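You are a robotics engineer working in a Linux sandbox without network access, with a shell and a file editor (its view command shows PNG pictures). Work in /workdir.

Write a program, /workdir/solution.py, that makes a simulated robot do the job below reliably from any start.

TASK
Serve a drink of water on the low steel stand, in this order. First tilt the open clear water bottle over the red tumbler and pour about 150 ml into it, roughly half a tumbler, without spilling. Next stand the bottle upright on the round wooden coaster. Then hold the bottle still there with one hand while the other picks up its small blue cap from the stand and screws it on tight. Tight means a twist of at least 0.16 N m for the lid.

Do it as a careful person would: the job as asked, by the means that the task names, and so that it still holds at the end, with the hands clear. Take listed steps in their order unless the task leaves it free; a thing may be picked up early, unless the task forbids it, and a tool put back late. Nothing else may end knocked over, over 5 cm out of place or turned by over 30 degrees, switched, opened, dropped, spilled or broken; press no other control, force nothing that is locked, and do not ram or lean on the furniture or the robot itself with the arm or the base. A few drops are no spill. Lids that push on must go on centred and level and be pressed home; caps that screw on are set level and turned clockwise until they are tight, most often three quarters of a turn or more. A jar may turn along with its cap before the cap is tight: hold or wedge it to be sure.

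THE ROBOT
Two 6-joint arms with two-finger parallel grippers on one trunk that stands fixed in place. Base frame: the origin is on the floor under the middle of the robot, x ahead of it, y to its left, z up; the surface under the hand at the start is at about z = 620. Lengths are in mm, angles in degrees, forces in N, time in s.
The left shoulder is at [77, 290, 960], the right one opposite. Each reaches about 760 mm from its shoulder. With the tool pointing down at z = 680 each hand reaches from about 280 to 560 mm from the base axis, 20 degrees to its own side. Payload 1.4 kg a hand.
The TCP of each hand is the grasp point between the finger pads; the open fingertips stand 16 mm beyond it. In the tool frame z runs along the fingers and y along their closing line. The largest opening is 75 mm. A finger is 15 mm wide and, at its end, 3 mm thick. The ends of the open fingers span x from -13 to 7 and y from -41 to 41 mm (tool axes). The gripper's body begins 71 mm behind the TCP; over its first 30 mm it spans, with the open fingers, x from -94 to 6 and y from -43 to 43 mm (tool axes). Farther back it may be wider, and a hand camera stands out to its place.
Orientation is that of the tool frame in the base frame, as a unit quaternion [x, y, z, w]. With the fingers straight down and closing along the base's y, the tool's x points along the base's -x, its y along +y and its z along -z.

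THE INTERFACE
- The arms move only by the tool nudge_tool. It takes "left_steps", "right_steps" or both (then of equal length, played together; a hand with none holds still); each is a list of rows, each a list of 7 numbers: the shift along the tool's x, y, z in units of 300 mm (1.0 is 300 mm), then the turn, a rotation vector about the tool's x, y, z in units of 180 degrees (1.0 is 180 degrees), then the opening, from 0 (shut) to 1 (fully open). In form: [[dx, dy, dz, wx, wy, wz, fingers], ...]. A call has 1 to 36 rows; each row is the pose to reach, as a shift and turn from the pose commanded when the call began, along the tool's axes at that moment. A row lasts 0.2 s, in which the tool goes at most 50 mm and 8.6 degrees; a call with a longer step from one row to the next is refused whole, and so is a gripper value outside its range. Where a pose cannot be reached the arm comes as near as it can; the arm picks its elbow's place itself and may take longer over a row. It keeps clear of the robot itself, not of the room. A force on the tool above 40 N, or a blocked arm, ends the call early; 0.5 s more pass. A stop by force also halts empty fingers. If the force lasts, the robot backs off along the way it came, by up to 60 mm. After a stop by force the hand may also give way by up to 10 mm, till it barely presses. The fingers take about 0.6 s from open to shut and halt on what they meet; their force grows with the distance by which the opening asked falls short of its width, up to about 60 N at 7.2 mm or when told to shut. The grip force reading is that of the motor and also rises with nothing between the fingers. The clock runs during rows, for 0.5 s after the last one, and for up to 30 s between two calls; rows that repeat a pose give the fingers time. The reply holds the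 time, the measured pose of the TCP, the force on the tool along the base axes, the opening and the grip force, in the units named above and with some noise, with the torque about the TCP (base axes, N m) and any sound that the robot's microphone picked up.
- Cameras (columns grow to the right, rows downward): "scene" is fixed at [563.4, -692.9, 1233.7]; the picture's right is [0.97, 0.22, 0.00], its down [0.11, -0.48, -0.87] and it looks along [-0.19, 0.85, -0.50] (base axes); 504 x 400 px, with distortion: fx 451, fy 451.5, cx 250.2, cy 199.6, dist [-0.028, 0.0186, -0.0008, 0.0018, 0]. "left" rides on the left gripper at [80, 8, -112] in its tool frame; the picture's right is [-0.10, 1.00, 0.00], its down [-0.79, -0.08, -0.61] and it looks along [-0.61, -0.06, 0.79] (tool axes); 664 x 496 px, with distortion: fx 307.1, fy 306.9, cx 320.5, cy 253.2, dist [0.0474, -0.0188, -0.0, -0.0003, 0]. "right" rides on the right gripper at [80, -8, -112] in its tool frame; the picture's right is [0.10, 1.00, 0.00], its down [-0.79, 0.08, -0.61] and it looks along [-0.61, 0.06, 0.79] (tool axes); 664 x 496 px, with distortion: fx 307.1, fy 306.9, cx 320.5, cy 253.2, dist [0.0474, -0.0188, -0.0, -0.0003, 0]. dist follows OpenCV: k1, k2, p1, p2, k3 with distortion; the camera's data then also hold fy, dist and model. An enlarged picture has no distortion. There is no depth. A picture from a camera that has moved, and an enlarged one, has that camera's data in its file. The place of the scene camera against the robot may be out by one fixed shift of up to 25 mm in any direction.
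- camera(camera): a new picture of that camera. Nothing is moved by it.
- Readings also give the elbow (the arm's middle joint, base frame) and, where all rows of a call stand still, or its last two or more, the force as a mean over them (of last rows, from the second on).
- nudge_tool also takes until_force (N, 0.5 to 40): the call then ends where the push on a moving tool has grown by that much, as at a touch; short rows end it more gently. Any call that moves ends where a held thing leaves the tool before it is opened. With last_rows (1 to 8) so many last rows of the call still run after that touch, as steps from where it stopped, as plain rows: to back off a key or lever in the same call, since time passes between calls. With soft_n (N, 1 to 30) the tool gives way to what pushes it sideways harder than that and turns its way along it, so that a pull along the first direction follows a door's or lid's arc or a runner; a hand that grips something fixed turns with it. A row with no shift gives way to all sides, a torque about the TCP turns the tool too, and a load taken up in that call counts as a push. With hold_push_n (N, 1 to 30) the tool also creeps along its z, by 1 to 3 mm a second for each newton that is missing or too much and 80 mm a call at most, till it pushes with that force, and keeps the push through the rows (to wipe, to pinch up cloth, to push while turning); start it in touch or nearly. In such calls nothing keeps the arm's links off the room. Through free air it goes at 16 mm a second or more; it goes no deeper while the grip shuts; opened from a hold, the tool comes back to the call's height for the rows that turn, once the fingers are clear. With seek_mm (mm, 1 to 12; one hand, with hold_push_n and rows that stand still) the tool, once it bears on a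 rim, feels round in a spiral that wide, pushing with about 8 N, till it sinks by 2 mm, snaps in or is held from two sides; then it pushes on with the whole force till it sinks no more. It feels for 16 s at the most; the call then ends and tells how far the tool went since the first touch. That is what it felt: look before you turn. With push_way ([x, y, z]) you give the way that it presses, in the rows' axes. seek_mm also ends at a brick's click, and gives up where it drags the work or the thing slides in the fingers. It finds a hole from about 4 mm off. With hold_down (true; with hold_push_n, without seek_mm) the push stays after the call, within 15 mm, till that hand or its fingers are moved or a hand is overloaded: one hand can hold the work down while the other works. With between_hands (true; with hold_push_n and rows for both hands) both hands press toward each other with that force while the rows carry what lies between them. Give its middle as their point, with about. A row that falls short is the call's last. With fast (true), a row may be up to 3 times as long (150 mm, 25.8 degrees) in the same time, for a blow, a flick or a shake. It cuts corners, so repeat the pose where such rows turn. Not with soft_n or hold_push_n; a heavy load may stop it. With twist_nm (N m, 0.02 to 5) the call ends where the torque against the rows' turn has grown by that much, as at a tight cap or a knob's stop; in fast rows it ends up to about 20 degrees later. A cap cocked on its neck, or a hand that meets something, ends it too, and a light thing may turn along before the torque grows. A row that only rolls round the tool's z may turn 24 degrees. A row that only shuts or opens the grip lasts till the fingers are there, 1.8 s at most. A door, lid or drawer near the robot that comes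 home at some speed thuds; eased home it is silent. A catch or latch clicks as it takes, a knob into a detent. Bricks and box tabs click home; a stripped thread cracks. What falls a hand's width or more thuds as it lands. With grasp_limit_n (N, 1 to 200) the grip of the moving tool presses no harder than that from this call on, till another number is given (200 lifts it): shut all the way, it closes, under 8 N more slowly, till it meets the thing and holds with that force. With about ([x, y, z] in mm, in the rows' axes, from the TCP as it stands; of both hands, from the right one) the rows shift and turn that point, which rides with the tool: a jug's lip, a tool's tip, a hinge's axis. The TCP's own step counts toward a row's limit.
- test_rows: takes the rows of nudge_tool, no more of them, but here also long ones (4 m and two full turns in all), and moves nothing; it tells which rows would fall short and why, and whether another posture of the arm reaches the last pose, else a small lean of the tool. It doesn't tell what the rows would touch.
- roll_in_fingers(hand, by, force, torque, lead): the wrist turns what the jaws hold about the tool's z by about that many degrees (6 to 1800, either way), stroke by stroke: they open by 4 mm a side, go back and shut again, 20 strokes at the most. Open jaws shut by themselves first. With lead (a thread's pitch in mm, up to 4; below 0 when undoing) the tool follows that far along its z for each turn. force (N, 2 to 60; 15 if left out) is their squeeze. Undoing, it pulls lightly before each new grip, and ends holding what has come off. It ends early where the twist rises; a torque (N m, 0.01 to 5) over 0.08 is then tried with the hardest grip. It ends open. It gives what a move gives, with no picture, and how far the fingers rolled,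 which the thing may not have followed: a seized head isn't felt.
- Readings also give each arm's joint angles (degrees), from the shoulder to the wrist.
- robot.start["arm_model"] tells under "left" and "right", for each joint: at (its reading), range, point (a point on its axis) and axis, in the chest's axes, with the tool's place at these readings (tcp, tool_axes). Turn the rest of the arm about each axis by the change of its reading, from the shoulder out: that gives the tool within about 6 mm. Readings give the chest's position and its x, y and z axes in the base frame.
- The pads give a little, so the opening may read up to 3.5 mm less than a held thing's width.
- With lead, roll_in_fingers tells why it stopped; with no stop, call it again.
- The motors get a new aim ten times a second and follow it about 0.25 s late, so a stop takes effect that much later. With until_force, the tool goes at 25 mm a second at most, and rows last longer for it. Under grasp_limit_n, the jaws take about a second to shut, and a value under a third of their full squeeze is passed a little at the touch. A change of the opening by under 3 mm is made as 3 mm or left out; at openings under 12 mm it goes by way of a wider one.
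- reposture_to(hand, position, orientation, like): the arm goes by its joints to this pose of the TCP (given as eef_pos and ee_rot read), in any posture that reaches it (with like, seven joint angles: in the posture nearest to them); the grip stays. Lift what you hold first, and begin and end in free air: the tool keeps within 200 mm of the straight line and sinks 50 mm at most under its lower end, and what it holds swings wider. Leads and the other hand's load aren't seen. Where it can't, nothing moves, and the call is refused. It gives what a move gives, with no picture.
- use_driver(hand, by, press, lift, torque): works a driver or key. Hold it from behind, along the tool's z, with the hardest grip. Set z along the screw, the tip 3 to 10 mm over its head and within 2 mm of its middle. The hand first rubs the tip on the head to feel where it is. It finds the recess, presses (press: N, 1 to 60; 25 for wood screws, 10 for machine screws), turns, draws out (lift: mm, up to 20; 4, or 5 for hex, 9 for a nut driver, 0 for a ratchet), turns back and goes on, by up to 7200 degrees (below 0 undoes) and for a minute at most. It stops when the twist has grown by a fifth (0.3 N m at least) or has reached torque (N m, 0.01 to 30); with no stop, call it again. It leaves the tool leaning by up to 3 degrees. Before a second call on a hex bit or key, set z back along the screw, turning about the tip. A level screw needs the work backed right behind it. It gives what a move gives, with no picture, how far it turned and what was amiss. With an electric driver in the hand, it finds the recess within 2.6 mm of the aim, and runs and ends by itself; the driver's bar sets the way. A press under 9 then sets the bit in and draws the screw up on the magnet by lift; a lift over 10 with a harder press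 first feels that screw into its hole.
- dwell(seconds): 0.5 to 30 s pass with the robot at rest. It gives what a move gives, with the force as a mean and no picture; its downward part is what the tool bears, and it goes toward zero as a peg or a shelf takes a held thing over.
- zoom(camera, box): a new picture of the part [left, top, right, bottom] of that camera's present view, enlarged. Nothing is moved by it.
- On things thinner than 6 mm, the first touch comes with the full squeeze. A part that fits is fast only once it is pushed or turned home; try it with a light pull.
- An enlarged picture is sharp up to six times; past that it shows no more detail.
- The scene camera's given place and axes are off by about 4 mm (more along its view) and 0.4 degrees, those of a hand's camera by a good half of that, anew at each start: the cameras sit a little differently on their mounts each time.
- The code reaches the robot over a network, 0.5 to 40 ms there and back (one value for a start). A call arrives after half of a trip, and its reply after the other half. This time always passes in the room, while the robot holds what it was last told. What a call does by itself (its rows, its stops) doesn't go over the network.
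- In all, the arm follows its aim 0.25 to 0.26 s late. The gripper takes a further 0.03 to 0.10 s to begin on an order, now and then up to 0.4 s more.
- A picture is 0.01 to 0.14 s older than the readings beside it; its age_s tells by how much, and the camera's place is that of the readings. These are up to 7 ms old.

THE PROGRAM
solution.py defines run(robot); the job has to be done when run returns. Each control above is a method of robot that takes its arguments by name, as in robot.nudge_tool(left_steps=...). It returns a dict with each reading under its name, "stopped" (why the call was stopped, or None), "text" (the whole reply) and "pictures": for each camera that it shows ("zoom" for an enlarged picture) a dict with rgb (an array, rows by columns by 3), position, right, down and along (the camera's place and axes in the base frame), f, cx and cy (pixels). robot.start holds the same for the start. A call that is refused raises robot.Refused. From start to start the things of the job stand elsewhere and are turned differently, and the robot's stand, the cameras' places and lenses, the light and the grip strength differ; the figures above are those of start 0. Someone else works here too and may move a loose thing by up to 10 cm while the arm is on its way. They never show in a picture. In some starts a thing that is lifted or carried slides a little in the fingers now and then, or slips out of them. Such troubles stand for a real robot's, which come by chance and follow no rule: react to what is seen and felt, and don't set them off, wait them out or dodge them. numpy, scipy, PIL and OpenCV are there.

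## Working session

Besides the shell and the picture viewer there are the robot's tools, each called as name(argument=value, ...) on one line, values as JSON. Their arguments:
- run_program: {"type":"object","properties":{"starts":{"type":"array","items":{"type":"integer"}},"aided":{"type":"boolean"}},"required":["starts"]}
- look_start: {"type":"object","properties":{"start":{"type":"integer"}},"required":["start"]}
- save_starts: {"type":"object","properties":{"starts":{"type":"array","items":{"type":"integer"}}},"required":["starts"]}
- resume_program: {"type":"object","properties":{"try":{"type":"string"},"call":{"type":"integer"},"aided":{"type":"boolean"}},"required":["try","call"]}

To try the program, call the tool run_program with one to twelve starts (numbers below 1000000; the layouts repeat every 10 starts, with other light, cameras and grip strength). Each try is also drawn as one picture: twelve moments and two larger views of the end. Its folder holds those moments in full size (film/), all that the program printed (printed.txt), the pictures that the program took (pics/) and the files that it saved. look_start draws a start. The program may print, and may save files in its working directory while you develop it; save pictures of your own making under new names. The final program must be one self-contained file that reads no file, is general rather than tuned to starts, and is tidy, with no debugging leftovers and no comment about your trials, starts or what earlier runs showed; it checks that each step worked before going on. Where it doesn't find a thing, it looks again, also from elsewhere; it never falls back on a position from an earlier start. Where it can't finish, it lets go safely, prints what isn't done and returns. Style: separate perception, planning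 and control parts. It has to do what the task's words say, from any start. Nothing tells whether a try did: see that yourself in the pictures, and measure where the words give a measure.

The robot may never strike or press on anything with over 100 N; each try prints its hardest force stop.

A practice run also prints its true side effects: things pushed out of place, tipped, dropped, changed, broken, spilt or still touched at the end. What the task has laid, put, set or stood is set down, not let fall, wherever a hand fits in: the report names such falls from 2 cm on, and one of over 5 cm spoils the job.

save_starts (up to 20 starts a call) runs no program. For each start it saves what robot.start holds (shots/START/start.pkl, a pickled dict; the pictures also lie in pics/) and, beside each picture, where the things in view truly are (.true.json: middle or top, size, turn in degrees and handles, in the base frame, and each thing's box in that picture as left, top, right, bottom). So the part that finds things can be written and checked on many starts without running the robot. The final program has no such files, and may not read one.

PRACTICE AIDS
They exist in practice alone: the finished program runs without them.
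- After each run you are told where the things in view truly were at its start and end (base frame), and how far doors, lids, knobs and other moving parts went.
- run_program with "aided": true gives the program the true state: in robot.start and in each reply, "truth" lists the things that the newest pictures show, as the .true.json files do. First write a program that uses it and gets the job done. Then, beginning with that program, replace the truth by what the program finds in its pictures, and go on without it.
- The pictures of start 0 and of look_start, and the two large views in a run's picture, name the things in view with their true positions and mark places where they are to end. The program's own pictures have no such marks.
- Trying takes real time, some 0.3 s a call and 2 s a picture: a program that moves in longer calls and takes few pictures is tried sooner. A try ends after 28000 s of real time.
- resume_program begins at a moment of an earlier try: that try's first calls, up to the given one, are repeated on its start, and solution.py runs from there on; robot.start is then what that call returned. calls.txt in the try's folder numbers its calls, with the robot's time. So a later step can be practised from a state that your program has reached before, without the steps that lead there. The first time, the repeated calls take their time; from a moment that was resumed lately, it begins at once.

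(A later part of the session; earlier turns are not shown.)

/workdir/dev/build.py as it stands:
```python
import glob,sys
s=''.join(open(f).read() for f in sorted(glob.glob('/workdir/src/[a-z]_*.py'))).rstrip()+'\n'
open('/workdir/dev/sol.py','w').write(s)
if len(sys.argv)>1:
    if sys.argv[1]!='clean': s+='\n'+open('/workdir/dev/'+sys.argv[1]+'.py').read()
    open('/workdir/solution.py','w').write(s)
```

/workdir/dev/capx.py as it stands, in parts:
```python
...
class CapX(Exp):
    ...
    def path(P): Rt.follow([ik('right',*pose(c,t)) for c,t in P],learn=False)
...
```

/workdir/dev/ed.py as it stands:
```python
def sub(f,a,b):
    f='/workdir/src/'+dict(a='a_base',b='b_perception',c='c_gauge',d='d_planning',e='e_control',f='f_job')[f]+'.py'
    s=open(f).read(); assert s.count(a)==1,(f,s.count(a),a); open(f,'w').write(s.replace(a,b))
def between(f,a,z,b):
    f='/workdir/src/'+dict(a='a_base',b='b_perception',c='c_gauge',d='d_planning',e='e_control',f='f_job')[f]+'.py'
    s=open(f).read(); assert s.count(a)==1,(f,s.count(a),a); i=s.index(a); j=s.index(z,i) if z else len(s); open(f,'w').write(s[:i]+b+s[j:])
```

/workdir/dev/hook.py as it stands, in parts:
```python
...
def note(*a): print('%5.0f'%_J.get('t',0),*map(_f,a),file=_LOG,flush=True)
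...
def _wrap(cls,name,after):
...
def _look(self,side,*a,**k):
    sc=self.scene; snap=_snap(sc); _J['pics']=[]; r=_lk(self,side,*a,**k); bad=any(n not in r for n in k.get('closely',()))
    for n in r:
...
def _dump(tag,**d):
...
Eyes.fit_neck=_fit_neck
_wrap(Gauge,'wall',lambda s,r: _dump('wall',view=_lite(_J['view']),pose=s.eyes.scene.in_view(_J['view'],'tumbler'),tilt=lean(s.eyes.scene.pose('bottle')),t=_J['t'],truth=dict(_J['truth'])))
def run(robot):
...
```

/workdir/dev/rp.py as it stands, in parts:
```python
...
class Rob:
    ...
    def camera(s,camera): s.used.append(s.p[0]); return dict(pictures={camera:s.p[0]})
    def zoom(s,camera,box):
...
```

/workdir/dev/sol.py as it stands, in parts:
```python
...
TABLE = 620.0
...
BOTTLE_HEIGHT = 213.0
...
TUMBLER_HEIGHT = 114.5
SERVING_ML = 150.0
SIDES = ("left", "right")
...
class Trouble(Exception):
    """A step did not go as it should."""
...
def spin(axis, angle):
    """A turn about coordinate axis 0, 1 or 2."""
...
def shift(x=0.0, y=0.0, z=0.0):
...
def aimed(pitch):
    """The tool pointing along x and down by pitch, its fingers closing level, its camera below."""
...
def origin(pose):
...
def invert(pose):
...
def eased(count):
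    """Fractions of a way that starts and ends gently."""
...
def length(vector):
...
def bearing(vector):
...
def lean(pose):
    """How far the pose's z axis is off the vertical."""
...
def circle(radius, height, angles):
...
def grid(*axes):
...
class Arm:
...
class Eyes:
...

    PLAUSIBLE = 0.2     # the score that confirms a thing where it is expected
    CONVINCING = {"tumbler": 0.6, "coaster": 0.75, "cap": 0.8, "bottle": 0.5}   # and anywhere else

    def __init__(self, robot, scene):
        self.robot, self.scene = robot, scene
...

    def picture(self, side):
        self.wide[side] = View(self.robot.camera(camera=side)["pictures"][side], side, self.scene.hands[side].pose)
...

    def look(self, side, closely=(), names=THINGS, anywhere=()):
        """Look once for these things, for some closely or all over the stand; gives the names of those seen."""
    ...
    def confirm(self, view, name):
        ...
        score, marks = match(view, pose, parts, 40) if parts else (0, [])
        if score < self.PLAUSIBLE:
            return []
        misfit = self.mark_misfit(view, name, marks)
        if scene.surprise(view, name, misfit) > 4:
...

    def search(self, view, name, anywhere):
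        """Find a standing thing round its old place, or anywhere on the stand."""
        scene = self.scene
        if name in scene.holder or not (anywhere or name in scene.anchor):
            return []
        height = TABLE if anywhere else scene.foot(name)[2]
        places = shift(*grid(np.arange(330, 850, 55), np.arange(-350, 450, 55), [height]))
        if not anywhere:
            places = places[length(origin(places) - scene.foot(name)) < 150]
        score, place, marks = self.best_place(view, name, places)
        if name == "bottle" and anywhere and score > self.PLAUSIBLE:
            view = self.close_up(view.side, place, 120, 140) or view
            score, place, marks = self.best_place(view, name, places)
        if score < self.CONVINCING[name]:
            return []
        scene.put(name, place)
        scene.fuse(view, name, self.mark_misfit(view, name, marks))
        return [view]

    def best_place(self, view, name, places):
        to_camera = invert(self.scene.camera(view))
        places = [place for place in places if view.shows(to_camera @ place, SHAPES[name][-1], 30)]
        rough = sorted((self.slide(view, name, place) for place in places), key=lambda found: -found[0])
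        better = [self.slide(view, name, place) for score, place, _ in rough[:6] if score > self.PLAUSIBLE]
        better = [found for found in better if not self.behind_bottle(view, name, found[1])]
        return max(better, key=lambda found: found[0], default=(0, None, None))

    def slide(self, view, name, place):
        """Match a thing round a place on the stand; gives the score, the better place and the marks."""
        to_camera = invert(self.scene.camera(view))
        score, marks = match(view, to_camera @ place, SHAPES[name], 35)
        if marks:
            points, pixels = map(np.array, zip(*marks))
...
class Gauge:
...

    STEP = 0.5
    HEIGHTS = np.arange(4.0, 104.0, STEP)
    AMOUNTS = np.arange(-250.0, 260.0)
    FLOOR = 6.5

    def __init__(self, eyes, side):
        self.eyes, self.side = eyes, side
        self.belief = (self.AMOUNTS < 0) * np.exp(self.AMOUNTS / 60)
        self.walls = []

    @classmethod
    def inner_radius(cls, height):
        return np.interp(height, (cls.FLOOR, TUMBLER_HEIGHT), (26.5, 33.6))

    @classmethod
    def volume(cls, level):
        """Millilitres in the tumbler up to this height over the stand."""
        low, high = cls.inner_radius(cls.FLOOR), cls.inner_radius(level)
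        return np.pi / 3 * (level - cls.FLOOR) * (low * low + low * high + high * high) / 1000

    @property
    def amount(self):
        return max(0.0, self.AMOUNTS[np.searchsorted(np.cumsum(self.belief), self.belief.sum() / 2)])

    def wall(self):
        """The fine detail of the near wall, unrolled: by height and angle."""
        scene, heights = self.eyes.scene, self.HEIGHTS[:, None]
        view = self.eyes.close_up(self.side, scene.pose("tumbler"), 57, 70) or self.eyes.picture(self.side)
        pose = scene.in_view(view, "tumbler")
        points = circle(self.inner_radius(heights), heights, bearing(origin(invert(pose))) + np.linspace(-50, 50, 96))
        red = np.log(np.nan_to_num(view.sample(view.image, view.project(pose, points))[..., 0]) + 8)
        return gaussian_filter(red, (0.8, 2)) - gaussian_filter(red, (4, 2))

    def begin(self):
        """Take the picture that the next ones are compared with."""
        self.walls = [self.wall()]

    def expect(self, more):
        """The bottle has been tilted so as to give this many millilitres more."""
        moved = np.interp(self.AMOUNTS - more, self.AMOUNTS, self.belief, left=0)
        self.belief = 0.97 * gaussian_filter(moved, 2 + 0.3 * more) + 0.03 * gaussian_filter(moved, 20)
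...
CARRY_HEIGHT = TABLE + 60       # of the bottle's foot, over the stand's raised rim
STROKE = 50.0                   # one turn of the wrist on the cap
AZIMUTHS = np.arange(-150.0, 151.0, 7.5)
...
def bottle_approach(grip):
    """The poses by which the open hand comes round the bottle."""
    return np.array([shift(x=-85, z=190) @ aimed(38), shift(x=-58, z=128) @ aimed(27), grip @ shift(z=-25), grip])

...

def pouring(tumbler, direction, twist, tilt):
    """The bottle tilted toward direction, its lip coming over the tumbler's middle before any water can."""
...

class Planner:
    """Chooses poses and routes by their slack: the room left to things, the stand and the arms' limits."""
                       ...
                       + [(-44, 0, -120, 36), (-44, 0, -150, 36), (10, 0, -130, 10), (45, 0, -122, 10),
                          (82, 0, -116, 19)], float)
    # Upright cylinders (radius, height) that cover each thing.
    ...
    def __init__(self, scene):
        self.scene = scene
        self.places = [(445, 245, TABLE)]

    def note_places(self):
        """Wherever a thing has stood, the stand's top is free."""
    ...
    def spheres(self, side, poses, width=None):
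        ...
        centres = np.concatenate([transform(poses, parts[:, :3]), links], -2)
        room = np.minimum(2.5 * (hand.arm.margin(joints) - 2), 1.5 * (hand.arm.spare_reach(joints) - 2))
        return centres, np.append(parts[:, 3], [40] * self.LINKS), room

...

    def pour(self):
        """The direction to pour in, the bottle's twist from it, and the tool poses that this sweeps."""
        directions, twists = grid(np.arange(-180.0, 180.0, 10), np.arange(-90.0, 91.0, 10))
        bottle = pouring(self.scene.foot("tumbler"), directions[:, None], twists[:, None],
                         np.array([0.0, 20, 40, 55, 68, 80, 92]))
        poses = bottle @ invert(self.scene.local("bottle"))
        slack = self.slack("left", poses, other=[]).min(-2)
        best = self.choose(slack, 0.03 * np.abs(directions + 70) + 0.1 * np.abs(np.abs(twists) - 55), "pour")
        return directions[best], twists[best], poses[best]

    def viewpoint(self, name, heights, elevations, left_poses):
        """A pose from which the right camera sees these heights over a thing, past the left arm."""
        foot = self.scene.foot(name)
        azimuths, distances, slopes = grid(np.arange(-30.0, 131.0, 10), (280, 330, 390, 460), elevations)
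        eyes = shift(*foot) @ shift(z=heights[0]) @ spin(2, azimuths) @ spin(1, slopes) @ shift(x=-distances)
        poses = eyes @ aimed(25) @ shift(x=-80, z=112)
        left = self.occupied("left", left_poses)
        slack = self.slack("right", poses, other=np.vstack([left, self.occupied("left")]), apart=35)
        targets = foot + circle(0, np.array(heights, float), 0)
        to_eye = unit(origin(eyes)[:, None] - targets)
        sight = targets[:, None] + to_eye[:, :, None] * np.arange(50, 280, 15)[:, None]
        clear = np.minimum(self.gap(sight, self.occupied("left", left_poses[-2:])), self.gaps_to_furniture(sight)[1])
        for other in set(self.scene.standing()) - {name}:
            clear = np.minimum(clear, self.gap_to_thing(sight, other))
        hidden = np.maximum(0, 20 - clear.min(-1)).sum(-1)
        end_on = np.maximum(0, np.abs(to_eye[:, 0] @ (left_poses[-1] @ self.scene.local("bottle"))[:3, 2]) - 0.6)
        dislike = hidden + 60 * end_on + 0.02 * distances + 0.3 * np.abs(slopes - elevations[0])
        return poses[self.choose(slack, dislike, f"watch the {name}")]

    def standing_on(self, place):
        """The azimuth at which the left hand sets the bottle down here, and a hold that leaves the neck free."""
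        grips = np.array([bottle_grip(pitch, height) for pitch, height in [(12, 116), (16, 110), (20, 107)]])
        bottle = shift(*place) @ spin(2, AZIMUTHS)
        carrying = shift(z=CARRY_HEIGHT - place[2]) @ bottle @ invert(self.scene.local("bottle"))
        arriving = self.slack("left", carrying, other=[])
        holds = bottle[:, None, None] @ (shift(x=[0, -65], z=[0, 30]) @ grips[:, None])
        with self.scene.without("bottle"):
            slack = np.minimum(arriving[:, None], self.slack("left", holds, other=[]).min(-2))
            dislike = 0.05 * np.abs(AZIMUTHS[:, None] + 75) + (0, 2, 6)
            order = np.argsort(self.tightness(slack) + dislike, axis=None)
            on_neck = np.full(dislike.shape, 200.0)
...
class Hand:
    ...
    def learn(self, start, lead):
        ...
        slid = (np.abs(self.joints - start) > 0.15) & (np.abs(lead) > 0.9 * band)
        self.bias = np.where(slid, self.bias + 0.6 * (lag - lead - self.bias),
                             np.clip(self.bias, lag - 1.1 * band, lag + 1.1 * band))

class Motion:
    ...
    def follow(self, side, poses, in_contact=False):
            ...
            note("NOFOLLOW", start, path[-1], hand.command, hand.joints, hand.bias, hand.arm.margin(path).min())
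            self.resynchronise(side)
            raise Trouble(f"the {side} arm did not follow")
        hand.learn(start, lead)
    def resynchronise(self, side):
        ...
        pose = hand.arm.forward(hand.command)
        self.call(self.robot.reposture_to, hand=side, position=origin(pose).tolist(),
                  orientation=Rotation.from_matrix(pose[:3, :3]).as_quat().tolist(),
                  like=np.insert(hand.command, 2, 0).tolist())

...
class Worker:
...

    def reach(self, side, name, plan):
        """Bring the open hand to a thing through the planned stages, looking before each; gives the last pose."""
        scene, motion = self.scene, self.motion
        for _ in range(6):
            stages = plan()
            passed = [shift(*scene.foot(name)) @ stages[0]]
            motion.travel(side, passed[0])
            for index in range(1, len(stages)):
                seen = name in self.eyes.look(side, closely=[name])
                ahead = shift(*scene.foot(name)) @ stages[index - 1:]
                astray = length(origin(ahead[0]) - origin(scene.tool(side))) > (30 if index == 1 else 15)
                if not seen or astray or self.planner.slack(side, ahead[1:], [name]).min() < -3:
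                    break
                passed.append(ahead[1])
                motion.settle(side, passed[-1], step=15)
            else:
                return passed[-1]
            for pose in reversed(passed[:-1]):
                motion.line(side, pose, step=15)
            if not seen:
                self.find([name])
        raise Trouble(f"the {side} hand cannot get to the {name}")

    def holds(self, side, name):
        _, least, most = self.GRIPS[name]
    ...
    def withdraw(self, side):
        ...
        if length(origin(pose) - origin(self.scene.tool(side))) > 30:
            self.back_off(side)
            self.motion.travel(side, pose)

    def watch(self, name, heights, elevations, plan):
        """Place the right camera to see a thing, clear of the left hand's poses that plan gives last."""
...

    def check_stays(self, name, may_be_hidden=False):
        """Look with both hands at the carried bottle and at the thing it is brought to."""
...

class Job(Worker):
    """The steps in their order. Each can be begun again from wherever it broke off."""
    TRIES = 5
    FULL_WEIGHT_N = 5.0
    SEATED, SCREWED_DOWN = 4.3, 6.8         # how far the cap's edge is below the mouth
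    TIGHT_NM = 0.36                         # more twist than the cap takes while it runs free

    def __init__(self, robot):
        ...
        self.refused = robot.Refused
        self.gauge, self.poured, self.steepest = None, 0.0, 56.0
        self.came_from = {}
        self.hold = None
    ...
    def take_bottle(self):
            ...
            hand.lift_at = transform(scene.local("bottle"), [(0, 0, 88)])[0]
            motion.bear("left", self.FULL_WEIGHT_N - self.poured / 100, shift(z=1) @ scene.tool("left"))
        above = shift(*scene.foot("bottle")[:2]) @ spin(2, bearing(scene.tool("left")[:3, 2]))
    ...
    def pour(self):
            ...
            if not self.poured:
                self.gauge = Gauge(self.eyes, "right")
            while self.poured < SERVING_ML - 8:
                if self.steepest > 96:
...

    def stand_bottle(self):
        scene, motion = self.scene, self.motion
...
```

```bash
cd /workdir; python3 - <<'E'
import sys; sys.path.insert(0,'dev')
from ed import *
between('c','    STEP = 0.5',None,'''    STEP = 0.5
    HEIGHTS = np.arange(4.0, 104.0, STEP)
    AMOUNTS = np.arange(-250.0, 260.0)
    FLOOR = 6.5

    def __init__(self, eyes, side):
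        self.eyes, self.side = eyes, side
        self.belief = (self.AMOUNTS < 0) * np.exp(self.AMOUNTS / 60)
        self.steepest = 50.0
        self.box = self.pixels = self.walls = None

    @classmethod
    def inner_radius(cls, height):
        return np.interp(height, (cls.FLOOR, TUMBLER_HEIGHT), (26.5, 33.6))

    @classmethod
    def volume(cls, level):
        """Millilitres in the tumbler up to this height over the stand."""
        low, high = cls.inner_radius(cls.FLOOR), cls.inner_radius(level)
        return np.pi / 3 * (level - cls.FLOOR) * (low * low + low * high + high * high) / 1000

    @property
    def amount(self):
        return max(0.0, self.AMOUNTS[np.searchsorted(np.cumsum(self.belief), self.belief.sum() / 2)])

    def begin(self):
        """Take the first picture from a place where the camera then stays."""
        scene, heights = self.eyes.scene, self.HEIGHTS[:, None]
        self.box = self.eyes.box_round(self.side, scene.pose("tumbler"), 57, 70)
        view = self.eyes.picture(self.side, self.box)
        pose = scene.in_view(view, "tumbler")
        angles = bearing(origin(invert(pose))) + np.linspace(-50, 50, 96)
        self.pixels = view.project(pose, circle(self.inner_radius(heights), heights, angles))
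        self.walls = [self.wall(view)]

    def wall(self, view):
        """The fine detail of the near wall, unrolled: by height and angle."""
        red = np.log(np.nan_to_num(view.sample(view.image, self.pixels)[..., 0]) + 8)
        return gaussian_filter(red, (0.8, 2)) - gaussian_filter(red, (4, 2))

    def expect(self, tilt):
        """Allow for what the bottle gives when it is tilted farther than before."""
        more = max(0.0, kept_in_bottle(self.steepest) - kept_in_bottle(tilt))
        self.steepest = max(self.steepest, tilt)
        moved = np.interp(self.AMOUNTS - more, self.AMOUNTS, self.belief, left=0)
        self.belief = 0.97 * gaussian_filter(moved, 2 + 0.3 * more) + 0.03 * gaussian_filter(moved, 20)

    def read(self):
        """Bring the amount up to date with the bottle's tilt and a new picture."""
        self.expect(lean(self.eyes.scene.pose("bottle")))
        wall = self.wall(self.eyes.picture(self.side, self.box))
        novelty = np.min([gaussian_filter(np.abs(wall - earlier), (1, 4)) for earlier in self.walls], 0)
        self.walls.append(wall)
        stir = np.median(np.log((1 + novelty / (np.median(novelty) + 1e-6)) / 2), 1)
        above, below = (np.mean([np.interp(self.HEIGHTS + up, self.HEIGHTS, stir, left=0) for up in band], 0)
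                        for band in (np.arange(-2.5, 2.5, self.STEP), np.arange(-7.5, -3.5, self.STEP)))
        edge = np.interp(self.AMOUNTS, self.volume(self.HEIGHTS), above - below)
        self.belief = self.belief * np.exp(6 * np.where(self.AMOUNTS > 0, edge - 0.2, 0))
        self.belief /= self.belief.sum()


''')
between('b','    def picture(self, side):','    def look(self','''    def picture(self, side, box=None):
        """A new picture, of the whole view or enlarged from this box in it."""
        if box:
            return View(self.robot.zoom(camera=side, box=box)["pictures"]["zoom"], side, self.scene.hands[side].pose)
        self.wide[side] = View(self.robot.camera(camera=side)["pictures"][side], side, self.scene.hands[side].pose)
        return self.wide[side]

    def box_round(self, side, place, height, half):
        """The box round a point on the axis of a place, if it is in view and small enough to be worth enlarging."""
        view = self.wide[side]
        pose = invert(self.scene.camera(view)) @ place
        pixel = view.project(pose, [(0, 0, height)])[0]
        extent = view.size / view.size[1] * max(half * view.scale(pose, height), view.size[1] / 12)
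        if extent[1] > 0.4 * view.size[1] or np.any((pixel < 0) | (pixel > view.size)):
            return None
        pixel = np.clip(pixel, extent, view.size - extent)
        return [int(edge) for edge in (*(pixel - extent), *(pixel + extent))]

    def close_up(self, side, place, height, half):
        box = self.box_round(side, place, height, half)
        return box and self.picture(side, box)

''')
sub('b','''        if score < self.PLAUSIBLE:
            return []
        misfit =''','''        if score < self.PLAUSIBLE or score < 0.6 and self.seen_nearby(view, name)[0] > score + 0.2:
            return []
        misfit =''')
between('b','    def search(self','    def slide(','''    def search(self, view, name, anywhere):
        """Find a standing thing round its old place, or anywhere on the stand."""
        scene = self.scene
        score, place, marks = self.best_place(view, name, self.PLACES) if anywhere else self.seen_nearby(view, name)
        if name == "bottle" and anywhere and score > self.PLAUSIBLE:
            view = self.close_up(view.side, place, 120, 140) or view
            score, place, marks = self.best_place(view, name, self.PLACES)
        if score < self.CONVINCING[name]:
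            return []
        scene.put(name, place)
        scene.fuse(view, name, self.mark_misfit(view, name, marks))
        return [view]

    def seen_nearby(self, view, name):
        """The best match within a push of a standing thing's old place, if it is more than convincing."""
        if name in self.scene.standing():
            foot = self.scene.foot(name)
            places = shift(*foot) @ shift(*grid(*2 * [np.arange(-110, 111, 44)]))
            score, place, marks = self.best_place(view, name, places, lambda at: length(origin(at) - foot) < 125)
            if score > self.CONVINCING[name] + 0.1:
                return score, place, marks
        return 0.0, None, None

    def best_place(self, view, name, places, allowed=lambda place: True):
        to_camera = invert(self.scene.camera(view))
        places = [place for place in places if view.shows(to_camera @ place, SHAPES[name][-1], 30)]
        rough = sorted((self.slide(view, name, place) for place in places), key=lambda found: -found[0])
        better = [self.slide(view, name, place) for score, place, _ in rough[:8] if score > self.PLAUSIBLE]
        better = [found for found in better if allowed(found[1]) and not self.behind_bottle(view, name, found[1])]
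        return max(better, key=lambda found: found[0], default=(0.0, None, None))

''')
sub('b','''   # and anywhere else
''','''   # and anywhere else
    PLACES = shift(*grid(np.arange(330, 850, 55), np.arange(-350, 450, 55), [TABLE]))
''')
sub('d','shift(x=-85, z=190) @ aimed(38)','shift(x=-85, z=190) @ aimed(45)')
between('d','def pouring(','class Planner','''def pouring(direction, twist, drop, tumbler, tilt):
    """The bottle tilted toward direction. Its lip comes to drop mm over the tumbler before any water can."""
    t = np.radians(tilt)
    lip = np.maximum(TABLE + TUMBLER_HEIGHT + drop, CARRY_HEIGHT - 2 + BOTTLE_HEIGHT * np.cos(t) + 20 * np.sin(t))
    short = np.interp(tilt, (0, 40), (95, 0))
    return (shift(tumbler[0], tumbler[1], lip) @ spin(2, direction) @ shift(x=-short) @ spin(1, tilt)
            @ shift(x=-12, z=-BOTTLE_HEIGHT) @ spin(2, twist))


''')
sub('d','''STROKE = 50.0 ''','''STEEPEST = 87.0                 # the tilt at which even a full bottle does not quite fill the tumbler
STROKE = 50.0 ''')
sub('d','''                          (82, 0, -116, 19)], float)''','''                          (82, 0, -116, 19), (-90, -39, -75, 8), (-90, 39, -75, 8)], float)''')
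between('d','    def pour(self):','    def viewpoint','''    def pour(self):
        """The bottle's pose as a function of the tumbler's place and the tilt, and the tool poses that this sweeps."""
        directions, twists, drops = grid(np.arange(-180.0, 180.0, 10), np.arange(-90.0, 91.0, 10), (35.0, 50.0))
        bottle = pouring(directions[:, None], twists[:, None], drops[:, None], self.scene.foot("tumbler"),
                         np.array([0.0, 20, 40, 55, 70, STEEPEST]))
        poses = bottle @ invert(self.scene.local("bottle"))
        slack = self.slack("left", poses, other=[]).min(-2)
        dislike = 0.03 * np.abs(directions + 70) + 0.1 * np.abs(np.abs(twists) - 55) + 0.7 * drops
        best = self.choose(slack, dislike, "pour")
        return partial(pouring, directions[best], twists[best], drops[best]), poses[best]

''')
sub('d','''        self.places = [(445, 245, TABLE)]
''','''        self.places = [(445, 245, TABLE)]
        self.blocked = {side: [] for side in SIDES}      # postures that an arm has failed to reach
''')
sub('d','''        room = np.minimum(2.5 * (hand.arm.margin(joints) - 2), 1.5 * (hand.arm.spare_reach(joints) - 2))
        return centres, np.append(parts[:, 3], [40] * self.LINKS), room''','''        room = [2.5 * (hand.arm.margin(joints) - 2), 1.5 * (hand.arm.spare_reach(joints) - 2)]
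        room += [length(link[..., :2]) - 260 for link in (wrist, centre)]
        room += [length(joints - posture) for posture in self.blocked[side]]
        return centres, np.append(parts[:, 3], [40] * self.LINKS), np.min(room, 0)''')
sub('e','''        self.bias = np.where(slid, self.bias + 0.6 * (lag - lead - self.bias),
                             np.clip(self.bias, lag - 1.1 * band, lag + 1.1 * band))''','''        self.bias = np.where(slid, self.bias + 0.6 * (lag - lead - self.bias),
                             np.clip(self.bias, lag - 1.1 * band, lag + 1.1 * band)).clip(-3, 3)''')
sub('e','''            self.resynchronise(side)
            raise Trouble(f"the {side} arm did not follow")''','''            self.planner.blocked[side].append(path[-1])
            self.resynchronise(side)
            raise Trouble(f"the {side} arm did not follow")''')
sub('e','''        self.call(self.robot.reposture_to, hand=side, position=origin(pose).tolist(),
                  orientation=Rotation.from_matrix(pose[:3, :3]).as_quat().tolist(),
                  like=np.insert(hand.command, 2, 0).tolist())''','''        with suppress(self.robot.Refused):
            self.call(self.robot.reposture_to, hand=side, position=origin(pose).tolist(),
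                      orientation=Rotation.from_matrix(pose[:3, :3]).as_quat().tolist(),
                      like=np.insert(hand.command, 2, 0).tolist())''')
between('f','    def pour(self):','    def stand_bottle','''    def pour(self):
        """Tilt the bottle by small portions until the gauge shows the serving, and bring it upright again."""
        scene, motion, gauge = self.scene, self.motion, self.gauge

        def tilt_to(end, degrees_a_row):
            nonlocal tilt
            tilts = tilt + (end - tilt) * eased(max(2, int(1.5 * abs(end - tilt) / degrees_a_row)))
            motion.follow("left", self.tool_for("bottle", bottle_at(scene.foot("tumbler"), tilts)))
            tilt = end

        if gauge.amount >= self.ENOUGH_ML:
            return
        self.take_bottle()
        bottle_at, _ = self.watch("tumbler", (60, 30, 170), (18, 13, 24), self.planner.pour)
        tilt = 0.0
        motion.travel("left", self.tool_for("bottle", bottle_at(scene.foot("tumbler"), tilt)))
        try:
            for stage in (44, 52):
                self.check_stays("tumbler")
                tilt_to(stage, 3)
            self.check_stays("tumbler")
            gauge.begin()
            while gauge.amount < self.ENOUGH_ML:
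                if tilt >= STEEPEST:
                    raise Trouble("the bottle gives too little water")
                tilt_to(tilt_that_keeps(kept_in_bottle(tilt) - np.clip(SERVING_ML - gauge.amount, 6, 12)), 0.6)
                motion.wait(1)
                gauge.read()
                note("pour", tilt, lean(scene.pose("bottle")), gauge.amount)
                self.hands["left"].lift = self.FULL_WEIGHT_N - gauge.amount / 100
                if gauge.amount >= self.ENOUGH_ML:
                    tilt_to(tilt - 12, 3)
                    motion.wait(2)
                    gauge.read()
                self.check_stays("tumbler", closely=False)
        finally:
            if self.holds("left", "bottle") and tilt > 44:
                tilt_to(44, 3)
        print(f"The tumbler holds about {gauge.amount:.0f} ml.")
        tilt_to(0, 3)

''')
between('f','    def check_stays(','class Job','''    def check_stays(self, name, closely=True, may_be_hidden=False):
        """Look with both hands at the carried bottle and at the thing it is brought to."""
        foot, names = self.scene.foot(name), [name, "bottle"]
        seen = self.eyes.look("left", names=names[::-1]) | self.eyes.look("right", names * closely, names)
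        if not (name in seen or may_be_hidden) or length(self.scene.foot(name) - foot) > 20:
            raise Trouble(f"the {name} is not where it was")


''')
sub('f','''        self.gauge, self.poured, self.steepest = None, 0.0, 56.0
''','''        self.gauge = Gauge(self.eyes, "right")
''')
sub('f','self.FULL_WEIGHT_N - self.poured / 100, shift','self.FULL_WEIGHT_N - self.gauge.amount / 100, shift')
sub('f','''    FULL_WEIGHT_N = 5.0
''','''    FULL_WEIGHT_N = 5.0
    ENOUGH_ML = SERVING_ML - 7              # the rest runs on while the bottle is tilted back
''')
between('f','    def reach(self','    def holds','''    def reach(self, side, name, plan):
        """Bring the open hand to a thing through the planned stages, looking before each; gives the last pose."""
        scene, motion = self.scene, self.motion
        for _ in range(6):
            stages, foot = plan(), scene.foot(name)
            passed = [shift(*foot) @ stages[0]]
            motion.travel(side, passed[0])
            for index in range(1, len(stages)):
                lost = name not in self.eyes.look(side, closely=[name]) or length(scene.foot(name) - foot) > 30
                ahead = shift(*scene.foot(name)) @ stages[index - 1:]
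                astray = index > 1 and length(origin(ahead[0]) - origin(scene.tool(side))) > 15
                if lost or astray or self.planner.slack(side, ahead[1:], [name]).min() < -3:
                    break
                passed.append(ahead[1])
                motion.settle(side, passed[-1], step=15)
            else:
                return passed[-1]
            for pose in reversed(passed[:-1]):
                motion.line(side, pose, step=15)
            if lost:
                self.find([name])
        raise Trouble(f"the {side} hand cannot get to the {name}")

''')
sub('f','''            self.back_off(side)

    def attempt''','''            self.back_off(side)
            self.find([name])

    def attempt''')
E
python3 - <<'E'
s=open('/workdir/dev/hook.py').read()
s=s.replace("""_wrap(Gauge,'wall',lambda s,r: _dump(""","""_wrap(Gauge,'wall',lambda s,r,v: _dump(""")
s=s.replace("bad=any(n not in r for n in k.get('closely',()))","bad=any(n not in r for n in k.get('closely',()) if n not in sc.holder)")
open('/workdir/dev/hook.py','w').write(s)
E
python3 dev/build.py; cat dev/t_plan.py
```

```text
import sys,time; sys.path.insert(0,'/workdir/dev')
from sol import *
np.set_printoptions(precision=0,suppress=True,linewidth=200)
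LAY=[[(407,92),(622,100),(440,-56),(500,-220)],[(665,140),(604,41),(453,-114),(564,-120)],[(607,301),(671,116),(502,140),(550,-85)],[(516,154),(701,43),(422,-67),(609,-120)],[(623,301),(610,56),(531,-70),(594,-170)],[(489,311),(747,146),(490,110),(600,-4)],[(681,161),(656,59),(557,-75),(690,-195)],[(554,206),(731,185),(606,47),(550,-82)],[(393,237),(430,133),(383,-23),(443,-170)],[(564,117),(650,216),(442,-10),(550,-105)]]
G='top rim rack arm coa tum bot cap trunk jt'.split()
class H:
    def __init__(s,side,pose): s.arm=Arm(side); s.width=75; s.set(pose)
    def set(s,pose): s.pose=pose; s.joints=s.arm.inverse(pose)
def trial(lay,rng=None,verbose=True):
    hands={'left':H('left',shift(380,230,960)@spin(2,-25)@aimed(65)),'right':H('right',shift(380,-200,960)@spin(2,35)@aimed(65))}
    sc=Scene(hands); pl=Planner(sc); log=[]
    if rng:
        for h in SIDES: sc.mean[sc.slot[h]]=rng.normal(0,[4,4,4,2.3,2.3,2.3])
    for n,p in zip(('bottle','tumbler','coaster','cap'),lay): sc.put(n,shift(*p,TABLE))
    pl.note_places(); ch=pl.choose
    def choose(slack,dislike,what):
        b=ch(slack,dislike,what); log.append('| %s %s'%(what.split()[0][:5],','.join('%s%.0f'%(g,x) for g,x in zip(G,slack[b]) if x<22))); return b
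    pl.choose=choose
    def put(side,T): hands[side].set(sc.reading(side,T))
    def go(side,T):
        st=[sc.tool(side)]+pl.route(side,T); m=min(pl.slack(side,blend(a,b,np.linspace(0,1,20))).min() for a,b in zip(st,st[1:]))
        log.append('<%d:%.0f>'%(len(st)-2,m)); put(side,T)
    az=lambda T:'%.0f'%bearing(T[:3,2])
    try:
        st=shift(*sc.foot('bottle'))@pl.bottle_stages(); log.append('@'+az(st[-1])); go('left',st[0]); put('left',st[-1]); hands['left'].width=60; sc.attach('bottle','left'); put('left',shift(z=60)@st[-1])
        d,t,sw=pl.pour(); log.append('@%.0f/%.0f'%(d,t)); v=pl.viewpoint('tumbler',(60,30,170),(18,13,24),sw[:-1]); log.append('@'+az(v)); go('right',v); go('left',sw[0])
        C=np.r_[sc.foot('coaster')[:2],COASTER_TOP]; a,grip=pl.standing_on(C); log.append('@%.0f/%.0f'%(a,lean(grip)-90))
        P=shift(*C)@spin(2,a)@shift(z=np.array([55,20,5]))@invert(sc.local('bottle')); v=pl.viewpoint('coaster',(10,80),(28,20,38),P); log.append('@'+az(v)); go('right',v); go('left',P[0]); put('left',shift(z=-5)@P[-1])
        sc.stand('bottle',COASTER_TOP,3); put('left',shift(*C)@spin(2,a)@grip); hands['right'].width=52
        st=shift(*sc.foot('cap'))@pl.cap_stages(); log.append('@'+az(st[-1])+'/%.0f'%(lean(st[-1])-90)); go('right',st[0]); put('right',st[-1]); hands['right'].width=31; sc.attach('cap','right'); put('right',shift(z=45)@st[-1])
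        a=pl.stroke_start(invert(sc.local('cap'))); log.append('@%.0f'%a); go('right',shift(*C)@spin(2,a)@shift(z=238)@invert(sc.local('cap')))
    except Trouble as e: log.append('FAIL '+str(e))
    return ' '.join(log)
if __name__=='__main__':
    for i,l in enumerate(LAY):
        t=time.time(); print(i,trial(l),'%.0fs'%(time.time()-t))
```

```bash
cd /workdir; python3 - <<'E'
s=open('dev/t_plan.py').read()
s=s.replace("""        for h in SIDES: sc.mean[sc.slot[h]]=rng.normal(0,[4,4,4,2.3,2.3,2.3])""","""        sc.mean=rng.multivariate_normal(sc.mean,sc.cov)""")
s=s.replace("def put(side,T): hands[side].set(sc.reading(side,T))","def put(side,T): hands[side].joints=sc.joints_for(side,T); hands[side].pose=hands[side].arm.forward(hands[side].joints)")
s=s.replace("d,t,sw=pl.pour(); log.append('@%.0f/%.0f'%(d,t)); v=pl.viewpoint('tumbler',(60,30,170),(18,13,24),sw[:-1])","f,sw=pl.pour(); log.append('@%.0f/%.0f/%.0f'%f.args); v=pl.viewpoint('tumbler',(60,30,170),(18,13,24),sw)")
s=s.replace("a=pl.stroke_start(invert(sc.local('cap')))","a=pl.stroke_start(cap_grip(lean(st[-1])-90))")
s=s[:s.index("if __name__")]+'''if __name__=='__main__':
    if len(sys.argv)==1:
        for i,l in enumerate(LAY):
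            t=time.time(); print(i,trial(l),'%.0fs'%(time.time()-t))
    else:
        rng=np.random.default_rng(int(sys.argv[1])); n=0
        for k in range(int(sys.argv[2])):
            i=k%10; l=np.array(LAY[i],float); j=rng.integers(4); a=rng.uniform(0,6.28); r=rng.uniform(40,100)*float(sys.argv[3]); l[j]+=r*np.array([np.cos(a),np.sin(a)])
            if min(length(l[j]-l[m]) for m in range(4) if m!=j)<95 or l[j][0]<380 or l[j][1]>320: continue
            out=trial(l,rng); n+=1
            if 'FAIL' in out: print(i,'btcl'[j],l[j],out[-150:])
        print(n,'trials')
'''
open('dev/t_plan.py','w').write(s)
E
cd dev; python3 t_plan.py
```

```text
0 | grasp rim15,bot21 @-68 <0:35> | pour tum20 @-70/50/50 | watch  @60 <0:99> <0:36> | set  @-82/12 | watch  @80 <0:57> <1:30> | pick  @37/50 <0:59> | screw  @120 <1:23> 2s
1 | grasp bot21 @-38 <0:35> | pour tum20 @-70/50/50 | watch  @60 <0:99> <0:31> | set  @-90/12 | watch  @70 <0:57> <1:38> | pick arm16 @82/50 <1:36> | screw  @112 <1:18> 2s
2 | grasp bot21 @0 <0:47> | pour tum20 @-70/50/50 | watch  @60 <0:99> <0:34> | set  @-60/12 | watch  @100 <0:31> <0:36> | pick  @30/45 <0:31> | screw arm16 @75 <1:22> 1s
3 | grasp bot21 @-38 <0:35> | pour tum8 @-100/60/35 | watch  @30 <0:99> <0:34> | set  @-82/12 | watch  @80 <0:57> <2:33> | pick  @15/50 <0:36> | screw  @120 <1:25> 2s
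4 | grasp bot21 @0 <0:47> | pour tum20 @-70/50/50 | watch  @60 <0:99> <0:34> | set  @-60/12 | watch  @30 <0:60> <1:36> | pick  @15/50 <0:30> | screw arm16 @98 <2:21> 2s
5 | grasp bot21 @68 <0:47> | pour tum7 @-90/70/35 | watch  @40 <0:99> <0:34> | set  @-75/12 | watch  @50 <0:57> <1:32> | pick  @30/50 <0:39> | screw arm16 @82 <1:20> 2s
6 | grasp tum21,bot21 @-30 <0:34> | pour tum20 @-80/50/50 | watch  @50 <0:99> <0:35> | set  @-52/12 | watch  @70 <0:70> <1:33> | pick  @7/45 <0:49> | screw arm16 @82 <1:25> 2s
7 | grasp bot21 @23 <0:47> | pour tum20 @70/-50/50 | watch arm7 @50 <0:99> <0:31> | set  @-60/12 | watch  @30 <0:37> <0:39> | pick  @30/41 <0:76> | screw arm16 @52 <2:25> 1s
8 | grasp rim15,tum15,bot21,jt21 @45 <2:33> | pour tum8 @-10/-60/35 | watch  @80 <0:84> <2:27> | set tum12,jt21 @-82/12 | watch  @80 <0:57> <0:12> | pick  @60/50 <0:57> | screw  @120 <1:25> 2s
9 | grasp bot21 @-45 <0:44> | pour tum20 @60/-50/50 | watch  @80 <0:55> <0:39> | set  @-82/12 | watch  @80 <0:55> <0:39> | pick  @30/50 <0:46> | screw  @120 <1:23> 1s
```

```bash
cd /workdir/dev; cat > t1.py <<'E'
from t_plan import *
hands={'left':H('left',shift(380,230,960)@spin(2,-25)@aimed(65)),'right':H('right',shift(380,-200,960)@spin(2,35)@aimed(65))}
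sc=Scene(hands); pl=Planner(sc); sc.put('tumbler',shift(622,100,TABLE)); sc.put('bottle',shift(500,200,TABLE)); hands['left'].set(shift(500,200,TABLE)@bottle_grip(20,107)); hands['left'].width=60; sc.attach('bottle','left')
tilts=np.array([0.0,20,30,40,55,70,80,87])
for tw in (30,50,60,70,80):
  for drop in (35,50):
    P=pouring(-70,tw,drop,sc.foot('tumbler'),tilts)@invert(sc.local('bottle')); c,r,_=pl.spheres('left',P); g=pl.gap_to_thing(c,'tumbler')-r
    print(tw,drop,g.min(-1),g.argmin(-1))
print(len(pl.FINGER)*2,len(pl.GRIPPER)); print(pl.GRIPPER[[0,1,2,4,5,24,25]])
E
python3 t1.py
```

```text
30 35 [38. 34. 31. 24. 20.  7. 15. 21.] [48 68 68  4 78 88 88 88]
30 50 [38. 34. 31. 24. 20. 22. 30. 36.] [48 68 68  4 78 88 88 88]
50 35 [39. 35. 30. 20. 21.  8. 15. 21.] [48 68  4  4 78 88 88 88]
50 50 [39. 35. 30. 20. 21. 23. 30. 36.] [48 68  4  4 78 88 88 88]
60 35 [39. 35. 29. 18. 20.  8. 15. 21.] [67 67  4  4 77 87 87 87]
60 50 [39. 35. 29. 18. 20. 23. 30. 36.] [67 67  4  4 77 87 87 87]
70 35 [38. 34. 28. 17. 20.  7. 15. 17.] [47 67  4  4 77 87 87 37]
70 50 [38. 34. 28. 17. 20. 22. 30. 32.] [47 67  4  4 77 87 87 37]
80 35 [38. 34. 28. 17. 18.  5.  7.  8.] [47 67  4  4  6  7  7 37]
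80 50 [38. 34. 28. 17. 18. 17. 22. 23.] [47 67  4  4  6  7  7 37]
8 31
[[ -85.  -34.  -80.   11.]
 [ -85.  -34.  -96.   11.]
 [ -85.    0.  -80.   11.]
 [ -85.   34.  -80.   11.]
 [ -85.   34.  -96.   11.]
 [ -44.    0. -120.   36.]
 [ -44.    0. -150.   36.]]
```

```bash
cd /workdir; python3 - <<'E'
import sys; sys.path.insert(0,'dev')
from ed import *
sub('d','(35.0, 50.0))','(42.0, 54.0))')
sub('d','short = np.interp(tilt, (0, 40), (95, 0))','short = np.interp(tilt, (0, 44), (95, 3))')
sub('d','np.array([0.0, 20, 40, 55, 70, STEEPEST])','np.array([0.0, 22, 44, 55, 65, 73, STEEPEST])')
E
python3 dev/build.py; cd dev; python3 t_plan.py | cut -c1-110; (python3 t_plan.py 1 100 1 > /tmp/p1.txt & python3 t_plan.py 2 100 1 > /tmp/p2.txt; wait); cat /tmp/p1.txt /tmp/p2.txt
```

```text
0 | grasp rim15,bot21 @-68 <0:35> | pour tum17 @-70/50/42 | watch  @60 <0:99> <0:36> | set  @-82/12 | watch  @
1 | grasp bot21 @-38 <0:35> | pour tum17 @-70/50/42 | watch  @60 <0:99> <0:31> | set  @-90/12 | watch  @70 <0:
2 | grasp bot21 @0 <0:47> | pour tum17 @-70/50/42 | watch  @60 <0:99> <0:34> | set  @-60/12 | watch  @100 <0:3
3 | grasp bot21 @-38 <0:35> | pour tum17 @-90/60/42 | watch  @30 <0:99> <0:39> | set  @-82/12 | watch  @80 <0:
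4 | grasp bot21 @0 <0:47> | pour tum17 @-70/50/42 | watch  @60 <0:99> <0:34> | set  @-60/12 | watch  @30 <0:60
5 | grasp bot21 @68 <0:47> | pour tum16 @-90/70/42 | watch  @30 <0:93> <0:34> | set  @-75/12 | watch  @50 <0:5
6 | grasp tum21,bot21 @-30 <0:34> | pour tum17 @-70/60/42 | watch  @50 <0:99> <0:32> | set  @-52/12 | watch  @
7 | grasp bot21 @23 <0:47> | pour tum17 @60/-60/42 | watch  @40 <0:92> <0:36> | set  @-60/12 | watch  @30 <0:5
8 | grasp rim15,tum15,bot21,jt21 @45 <2:33> | pour tum17 @-10/-60/42 | watch  @70 <0:69> <2:27> | set tum12,jt
9 | grasp bot21 @-45 <0:44> | pour tum17 @60/-50/42 | watch  @80 <0:55> <0:39> | set  @-82/12 | watch  @80 <0:
1 l [541. -72.] ot21 @-38 <0:34> | pour tum17 @-70/50/42 | watch  @60 <0:99> <0:31> | set  @-90/12 | watch  @70 <0:57> <1:39> FAIL there is no room to pick up the cap
3 t [776.  21.] | grasp bot21 @-38 <0:35> FAIL there is no room to pour
7 t [799. 173.] | grasp bot21 @23 <0:47> FAIL there is no room to pour
3 t [759. -19.] | grasp bot21 @38 <0:44> FAIL there is no room to pour
78 trials
5 c [530. 167.] r tum17 @-80/60/42 | watch  @40 <0:99> <0:34> | set  @38/12 | watch  @90 <0:74> <0:37> | pick  @30/50 <0:48> FAIL there is no room to screw the cap on
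7 c [691.  -1.]  tum17 @60/-50/42 | watch  @60 <0:99> <0:35> | set  @-60/12 | watch  @30 <0:74> <0:39> | pick  @30/50 <0:76> FAIL there is no room to screw the cap on
5 t [790.  74.] | grasp bot21 @68 <0:47> FAIL there is no room to pour
5 t [797. 147.] | grasp bot21 @68 <0:47> FAIL there is no room to pour
7 c [675.  22.]  tum17 @50/-60/42 | watch  @70 <0:47> <0:39> | set  @-68/12 | watch  @60 <0:47> <0:32> | pick  @30/50 <0:59> FAIL there is no room to screw the cap on
7 c [648.  79.] 17 @60/-50/42 | watch arm3 @40 <0:95> <0:28> | set  @-45/12 | watch  @80 <0:33> <0:39> | pick  @30/50 <0:42> FAIL there is no room to screw the cap on
81 trials
```

```bash
cd /workdir; python3 dev/build.py hook; cat > dev/summ.py <<'E'
import sys,re,glob
for d in sys.argv[1:]:
    L=open(d+'/log.txt').read().split('\n'); pr=open(d+'/printed.txt').read().strip().split('\n')
    pours=[l for l in L if l[6:].startswith('pour')]
    print('==',d.split('/')[-1],'|',' / '.join(p[:90] for p in pr if not p.startswith('Done')),'| steps',len(pours),pours[-1][10:] if pours else '','| strokes',sum('stroke' in l for l in L),'necks',sum(l[6:].startswith('neck') for l in L),L[-2][:9])
    for l in L:
        if any(k in l for k in ('TROUBLE','NOFOLLOW','TEXT','STOP','MISSED','Error','pull')) or ('BAD' in l and 'look#3 ' not in l and 'look#5 ' not in l): print('    ',l[:170])
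        elif 'MOVED' in l:
            v=[float(x) for x in re.search(r'\[(.*)\]',l).group(1).split()]
            if 'tumbler' in l or max(map(abs,v[:2]))>6: print('    ',l[:170])
E
```

```text
(no output)
```

run_program(starts=[21,22,23,24,25,26,27,28,29,30], aided=true)

```text
start 21: the program ran to its end; ended at 268 s after 274 calls; force stops 0; side effects: none; picture: runs/037_start21/film.png
truly, at the start (base frame, mm): water bottle middle [665.0, 140.0, 726.0], turned 143.0 degrees; tumbler middle [604.0, 41.0, 678.0], turned -93.0 degrees; coaster middle [453.0, -114.0, 622.0], turned 15.0 degrees; lid middle [564.0, -120.0, 626.0], turned 0.0 degrees
truly, at the end (base frame, mm): water bottle middle [452.0, -110.0, 731.0], turned 90.0 degrees; tumbler middle [604.0, 41.0, 678.0], turned -93.0 degrees; coaster middle [452.0, -114.0, 622.0], turned 15.0 degrees; lid middle [452.0, -110.0, 835.0], turned 122.0 degrees
The tumbler holds about 148 ml.
Done: the water is poured, and the bottle stands on the coaster with its cap tight.

start 22: the program ran to its end; ended at 303 s after 322 calls; force stops 0; side effects: none; picture: runs/037_start22/film.png
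truly, at the start (base frame, mm): water bottle middle [607.0, 301.0, 726.0], turned -9.0 degrees; tumbler middle [671.0, 116.0, 678.0], turned -64.0 degrees; coaster middle [502.0, 140.0, 622.0], turned 167.0 degrees; lid middle [550.0, -85.0, 626.0], turned 0.0 degrees
truly, at the end (base frame, mm): water bottle middle [498.0, 140.0, 731.0], turned -75.0 degrees; tumbler middle [671.0, 116.0, 678.0], turned -64.0 degrees; coaster middle [500.0, 140.0, 622.0], turned 166.0 degrees; lid middle [498.0, 140.0, 835.0], turned 137.0 degrees
Trying again: the left arm was stopped: stopped in row 5 (left hand): the held thing left the tool; the commanded pose is now the measured one.
The tumbler holds about 147 ml.
Done: the water is poured, and the bottle stands on the coaster with its cap tight.

start 23: the program ran to its end; ended at 269 s after 262 calls; force stops 0; side effects: none; picture: runs/037_start23/film.png
truly, at the start (base frame, mm): water bottle middle [516.0, 154.0, 726.0], turned 179.0 degrees; tumbler middle [701.0, 43.0, 678.0], turned 167.0 degrees; coaster middle [422.0, -67.0, 622.0], turned -86.0 degrees; lid middle [609.0, -120.0, 626.0], turned 0.0 degrees
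truly, at the end (base frame, mm): water bottle middle [418.0, -65.0, 731.0], turned 136.0 degrees; tumbler middle [701.0, 43.0, 678.0], turned 167.0 degrees; coaster middle [421.0, -67.0, 622.0], turned -86.0 degrees; lid middle [418.0, -65.0, 835.0], turned -165.0 degrees
The tumbler holds about 152 ml.
Done: the water is poured, and the bottle stands on the coaster with its cap tight.

start 24: the program ran to its end; ended at 275 s after 285 calls; force stops 0; side effects: none; picture: runs/037_start24/film.png
truly, at the start (base frame, mm): water bottle middle [623.0, 301.0, 726.0], turned -1.0 degrees; tumbler middle [610.0, 56.0, 678.0], turned 94.0 degrees; coaster middle [531.0, -70.0, 622.0], turned 23.0 degrees; lid middle [594.0, -170.0, 626.0], turned 0.0 degrees
truly, at the end (base frame, mm): water bottle middle [530.0, -67.0, 731.0], turned -81.0 degrees; tumbler middle [610.0, 56.0, 678.0], turned 94.0 degrees; coaster middle [530.0, -68.0, 622.0], turned 23.0 degrees; lid middle [530.0, -67.0, 835.0], turned 163.0 degrees
The tumbler holds about 152 ml.
Done: the water is poured, and the bottle stands on the coaster with its cap tight.

start 25: the program ran to its end; ended at 302 s after 302 calls; force stops 0; side effects: none; picture: runs/037_start25/film.png
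truly, at the start (base frame, mm): water bottle middle [489.0, 311.0, 726.0], turned -123.0 degrees; tumbler middle [747.0, 146.0, 678.0], turned 66.0 degrees; coaster middle [490.0, 110.0, 622.0], turned -76.0 degrees
truly, at the end (base frame, mm): water bottle middle [489.0, 114.0, 731.0], turned 90.0 degrees; tumbler middle [747.0, 146.0, 678.0], turned 66.0 degrees; coaster middle [489.0, 111.0, 622.0], turned -76.0 degrees; lid middle [489.0, 114.0, 835.0], turned 145.0 degrees
The tumbler holds about 159 ml.
Done: the water is poured, and the bottle stands on the coaster with its cap tight.

start 26: the program ran to its end; ended at 282 s after 296 calls; force stops 0; side effects: none; picture: runs/037_start26/film.png
truly, at the start (base frame, mm): water bottle middle [681.0, 161.0, 726.0], turned -70.0 degrees; tumbler middle [656.0, 59.0, 678.0], turned -169.0 degrees; coaster middle [557.0, -75.0, 622.0], turned -157.0 degrees
truly, at the end (base frame, mm): water bottle middle [560.0, -73.0, 731.0], turned -105.0 degrees; tumbler middle [656.0, 59.0, 678.0], turned -169.0 degrees; coaster middle [557.0, -74.0, 622.0], turned -157.0 degrees; lid middle [560.0, -73.0, 835.0], turned 162.0 degrees
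The tumbler holds about 159 ml.
Done: the water is poured, and the bottle stands on the coaster with its cap tight.

start 27: the program ran to its end; ended at 268 s after 271 calls; force stops 0; side effects: none; picture: runs/037_start27/film.png
truly, at the start (base frame, mm): water bottle middle [554.0, 206.0, 726.0], turned -1.0 degrees; tumbler middle [731.0, 185.0, 678.0], turned 133.0 degrees; coaster middle [606.0, 47.0, 622.0], turned 55.0 degrees; lid middle [550.0, -82.0, 626.0], turned 0.0 degrees
truly, at the end (base frame, mm): water bottle middle [605.0, 47.0, 731.0], turned -44.0 degrees; tumbler middle [731.0, 185.0, 678.0], turned 133.0 degrees; coaster middle [606.0, 49.0, 622.0], turned 56.0 degrees; lid middle [605.0, 47.0, 835.0], turned 98.0 degrees
The tumbler holds about 153 ml.
Done: the water is poured, and the bottle stands on the coaster with its cap tight.

start 28: the program ran to its end; ended at 282 s after 273 calls; force stops 0; side effects: none; picture: runs/037_start28/film.png
truly, at the start (base frame, mm): water bottle middle [393.0, 237.0, 726.0], turned -14.0 degrees; tumbler middle [430.0, 133.0, 678.0], turned -18.0 degrees; coaster middle [383.0, -23.0, 622.0], turned 170.0 degrees; lid middle [443.0, -170.0, 626.0], turned 0.0 degrees
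truly, at the end (base frame, mm): water bottle middle [383.0, -20.0, 731.0], turned -136.0 degrees; tumbler middle [430.0, 133.0, 678.0], turned -18.0 degrees; coaster middle [382.0, -22.0, 622.0], turned 170.0 degrees; lid middle [383.0, -20.0, 835.0], turned 159.0 degrees
The tumbler holds about 152 ml.
Done: the water is poured, and the bottle stands on the coaster with its cap tight.

start 29: the program ran to its end; ended at 348 s after 365 calls; force stops 0; side effects: none; picture: runs/037_start29/film.png
truly, at the start (base frame, mm): water bottle middle [564.0, 117.0, 726.0], turned -1.0 degrees; tumbler middle [650.0, 216.0, 678.0], turned -44.0 degrees; coaster middle [442.0, -10.0, 622.0], turned 31.0 degrees; lid middle [550.0, -105.0, 626.0], turned 0.0 degrees
truly, at the end (base frame, mm): water bottle middle [442.0, -6.0, 731.0], turned -44.0 degrees; tumbler middle [650.0, 216.0, 678.0], turned -44.0 degrees; coaster middle [442.0, -8.0, 622.0], turned 31.0 degrees; lid middle [442.0, -6.0, 835.0], turned 175.0 degrees
The tumbler holds about 143 ml.
Done: the water is poured, and the bottle stands on the coaster with its cap tight.

start 30: the program ran to its end; ended at 291 s after 280 calls; force stops 0; side effects: none; picture: runs/037_start30/film.png
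truly, at the start (base frame, mm): water bottle middle [407.0, 92.0, 726.0], turned -17.0 degrees; tumbler middle [622.0, 100.0, 678.0], turned -149.0 degrees; coaster middle [440.0, -56.0, 622.0], turned -19.0 degrees; lid middle [500.0, -220.0, 626.0], turned 0.0 degrees
truly, at the end (base frame, mm): water bottle middle [438.0, -53.0, 731.0], turned -46.0 degrees; tumbler middle [622.0, 100.0, 678.0], turned -149.0 degrees; coaster middle [439.0, -55.0, 622.0], turned -19.0 degrees; lid middle [438.0, -53.0, 835.0], turned 156.0 degrees
The tumbler holds about 147 ml.
Done: the water is poured, and the bottle stands on the coaster with its cap tight.
```

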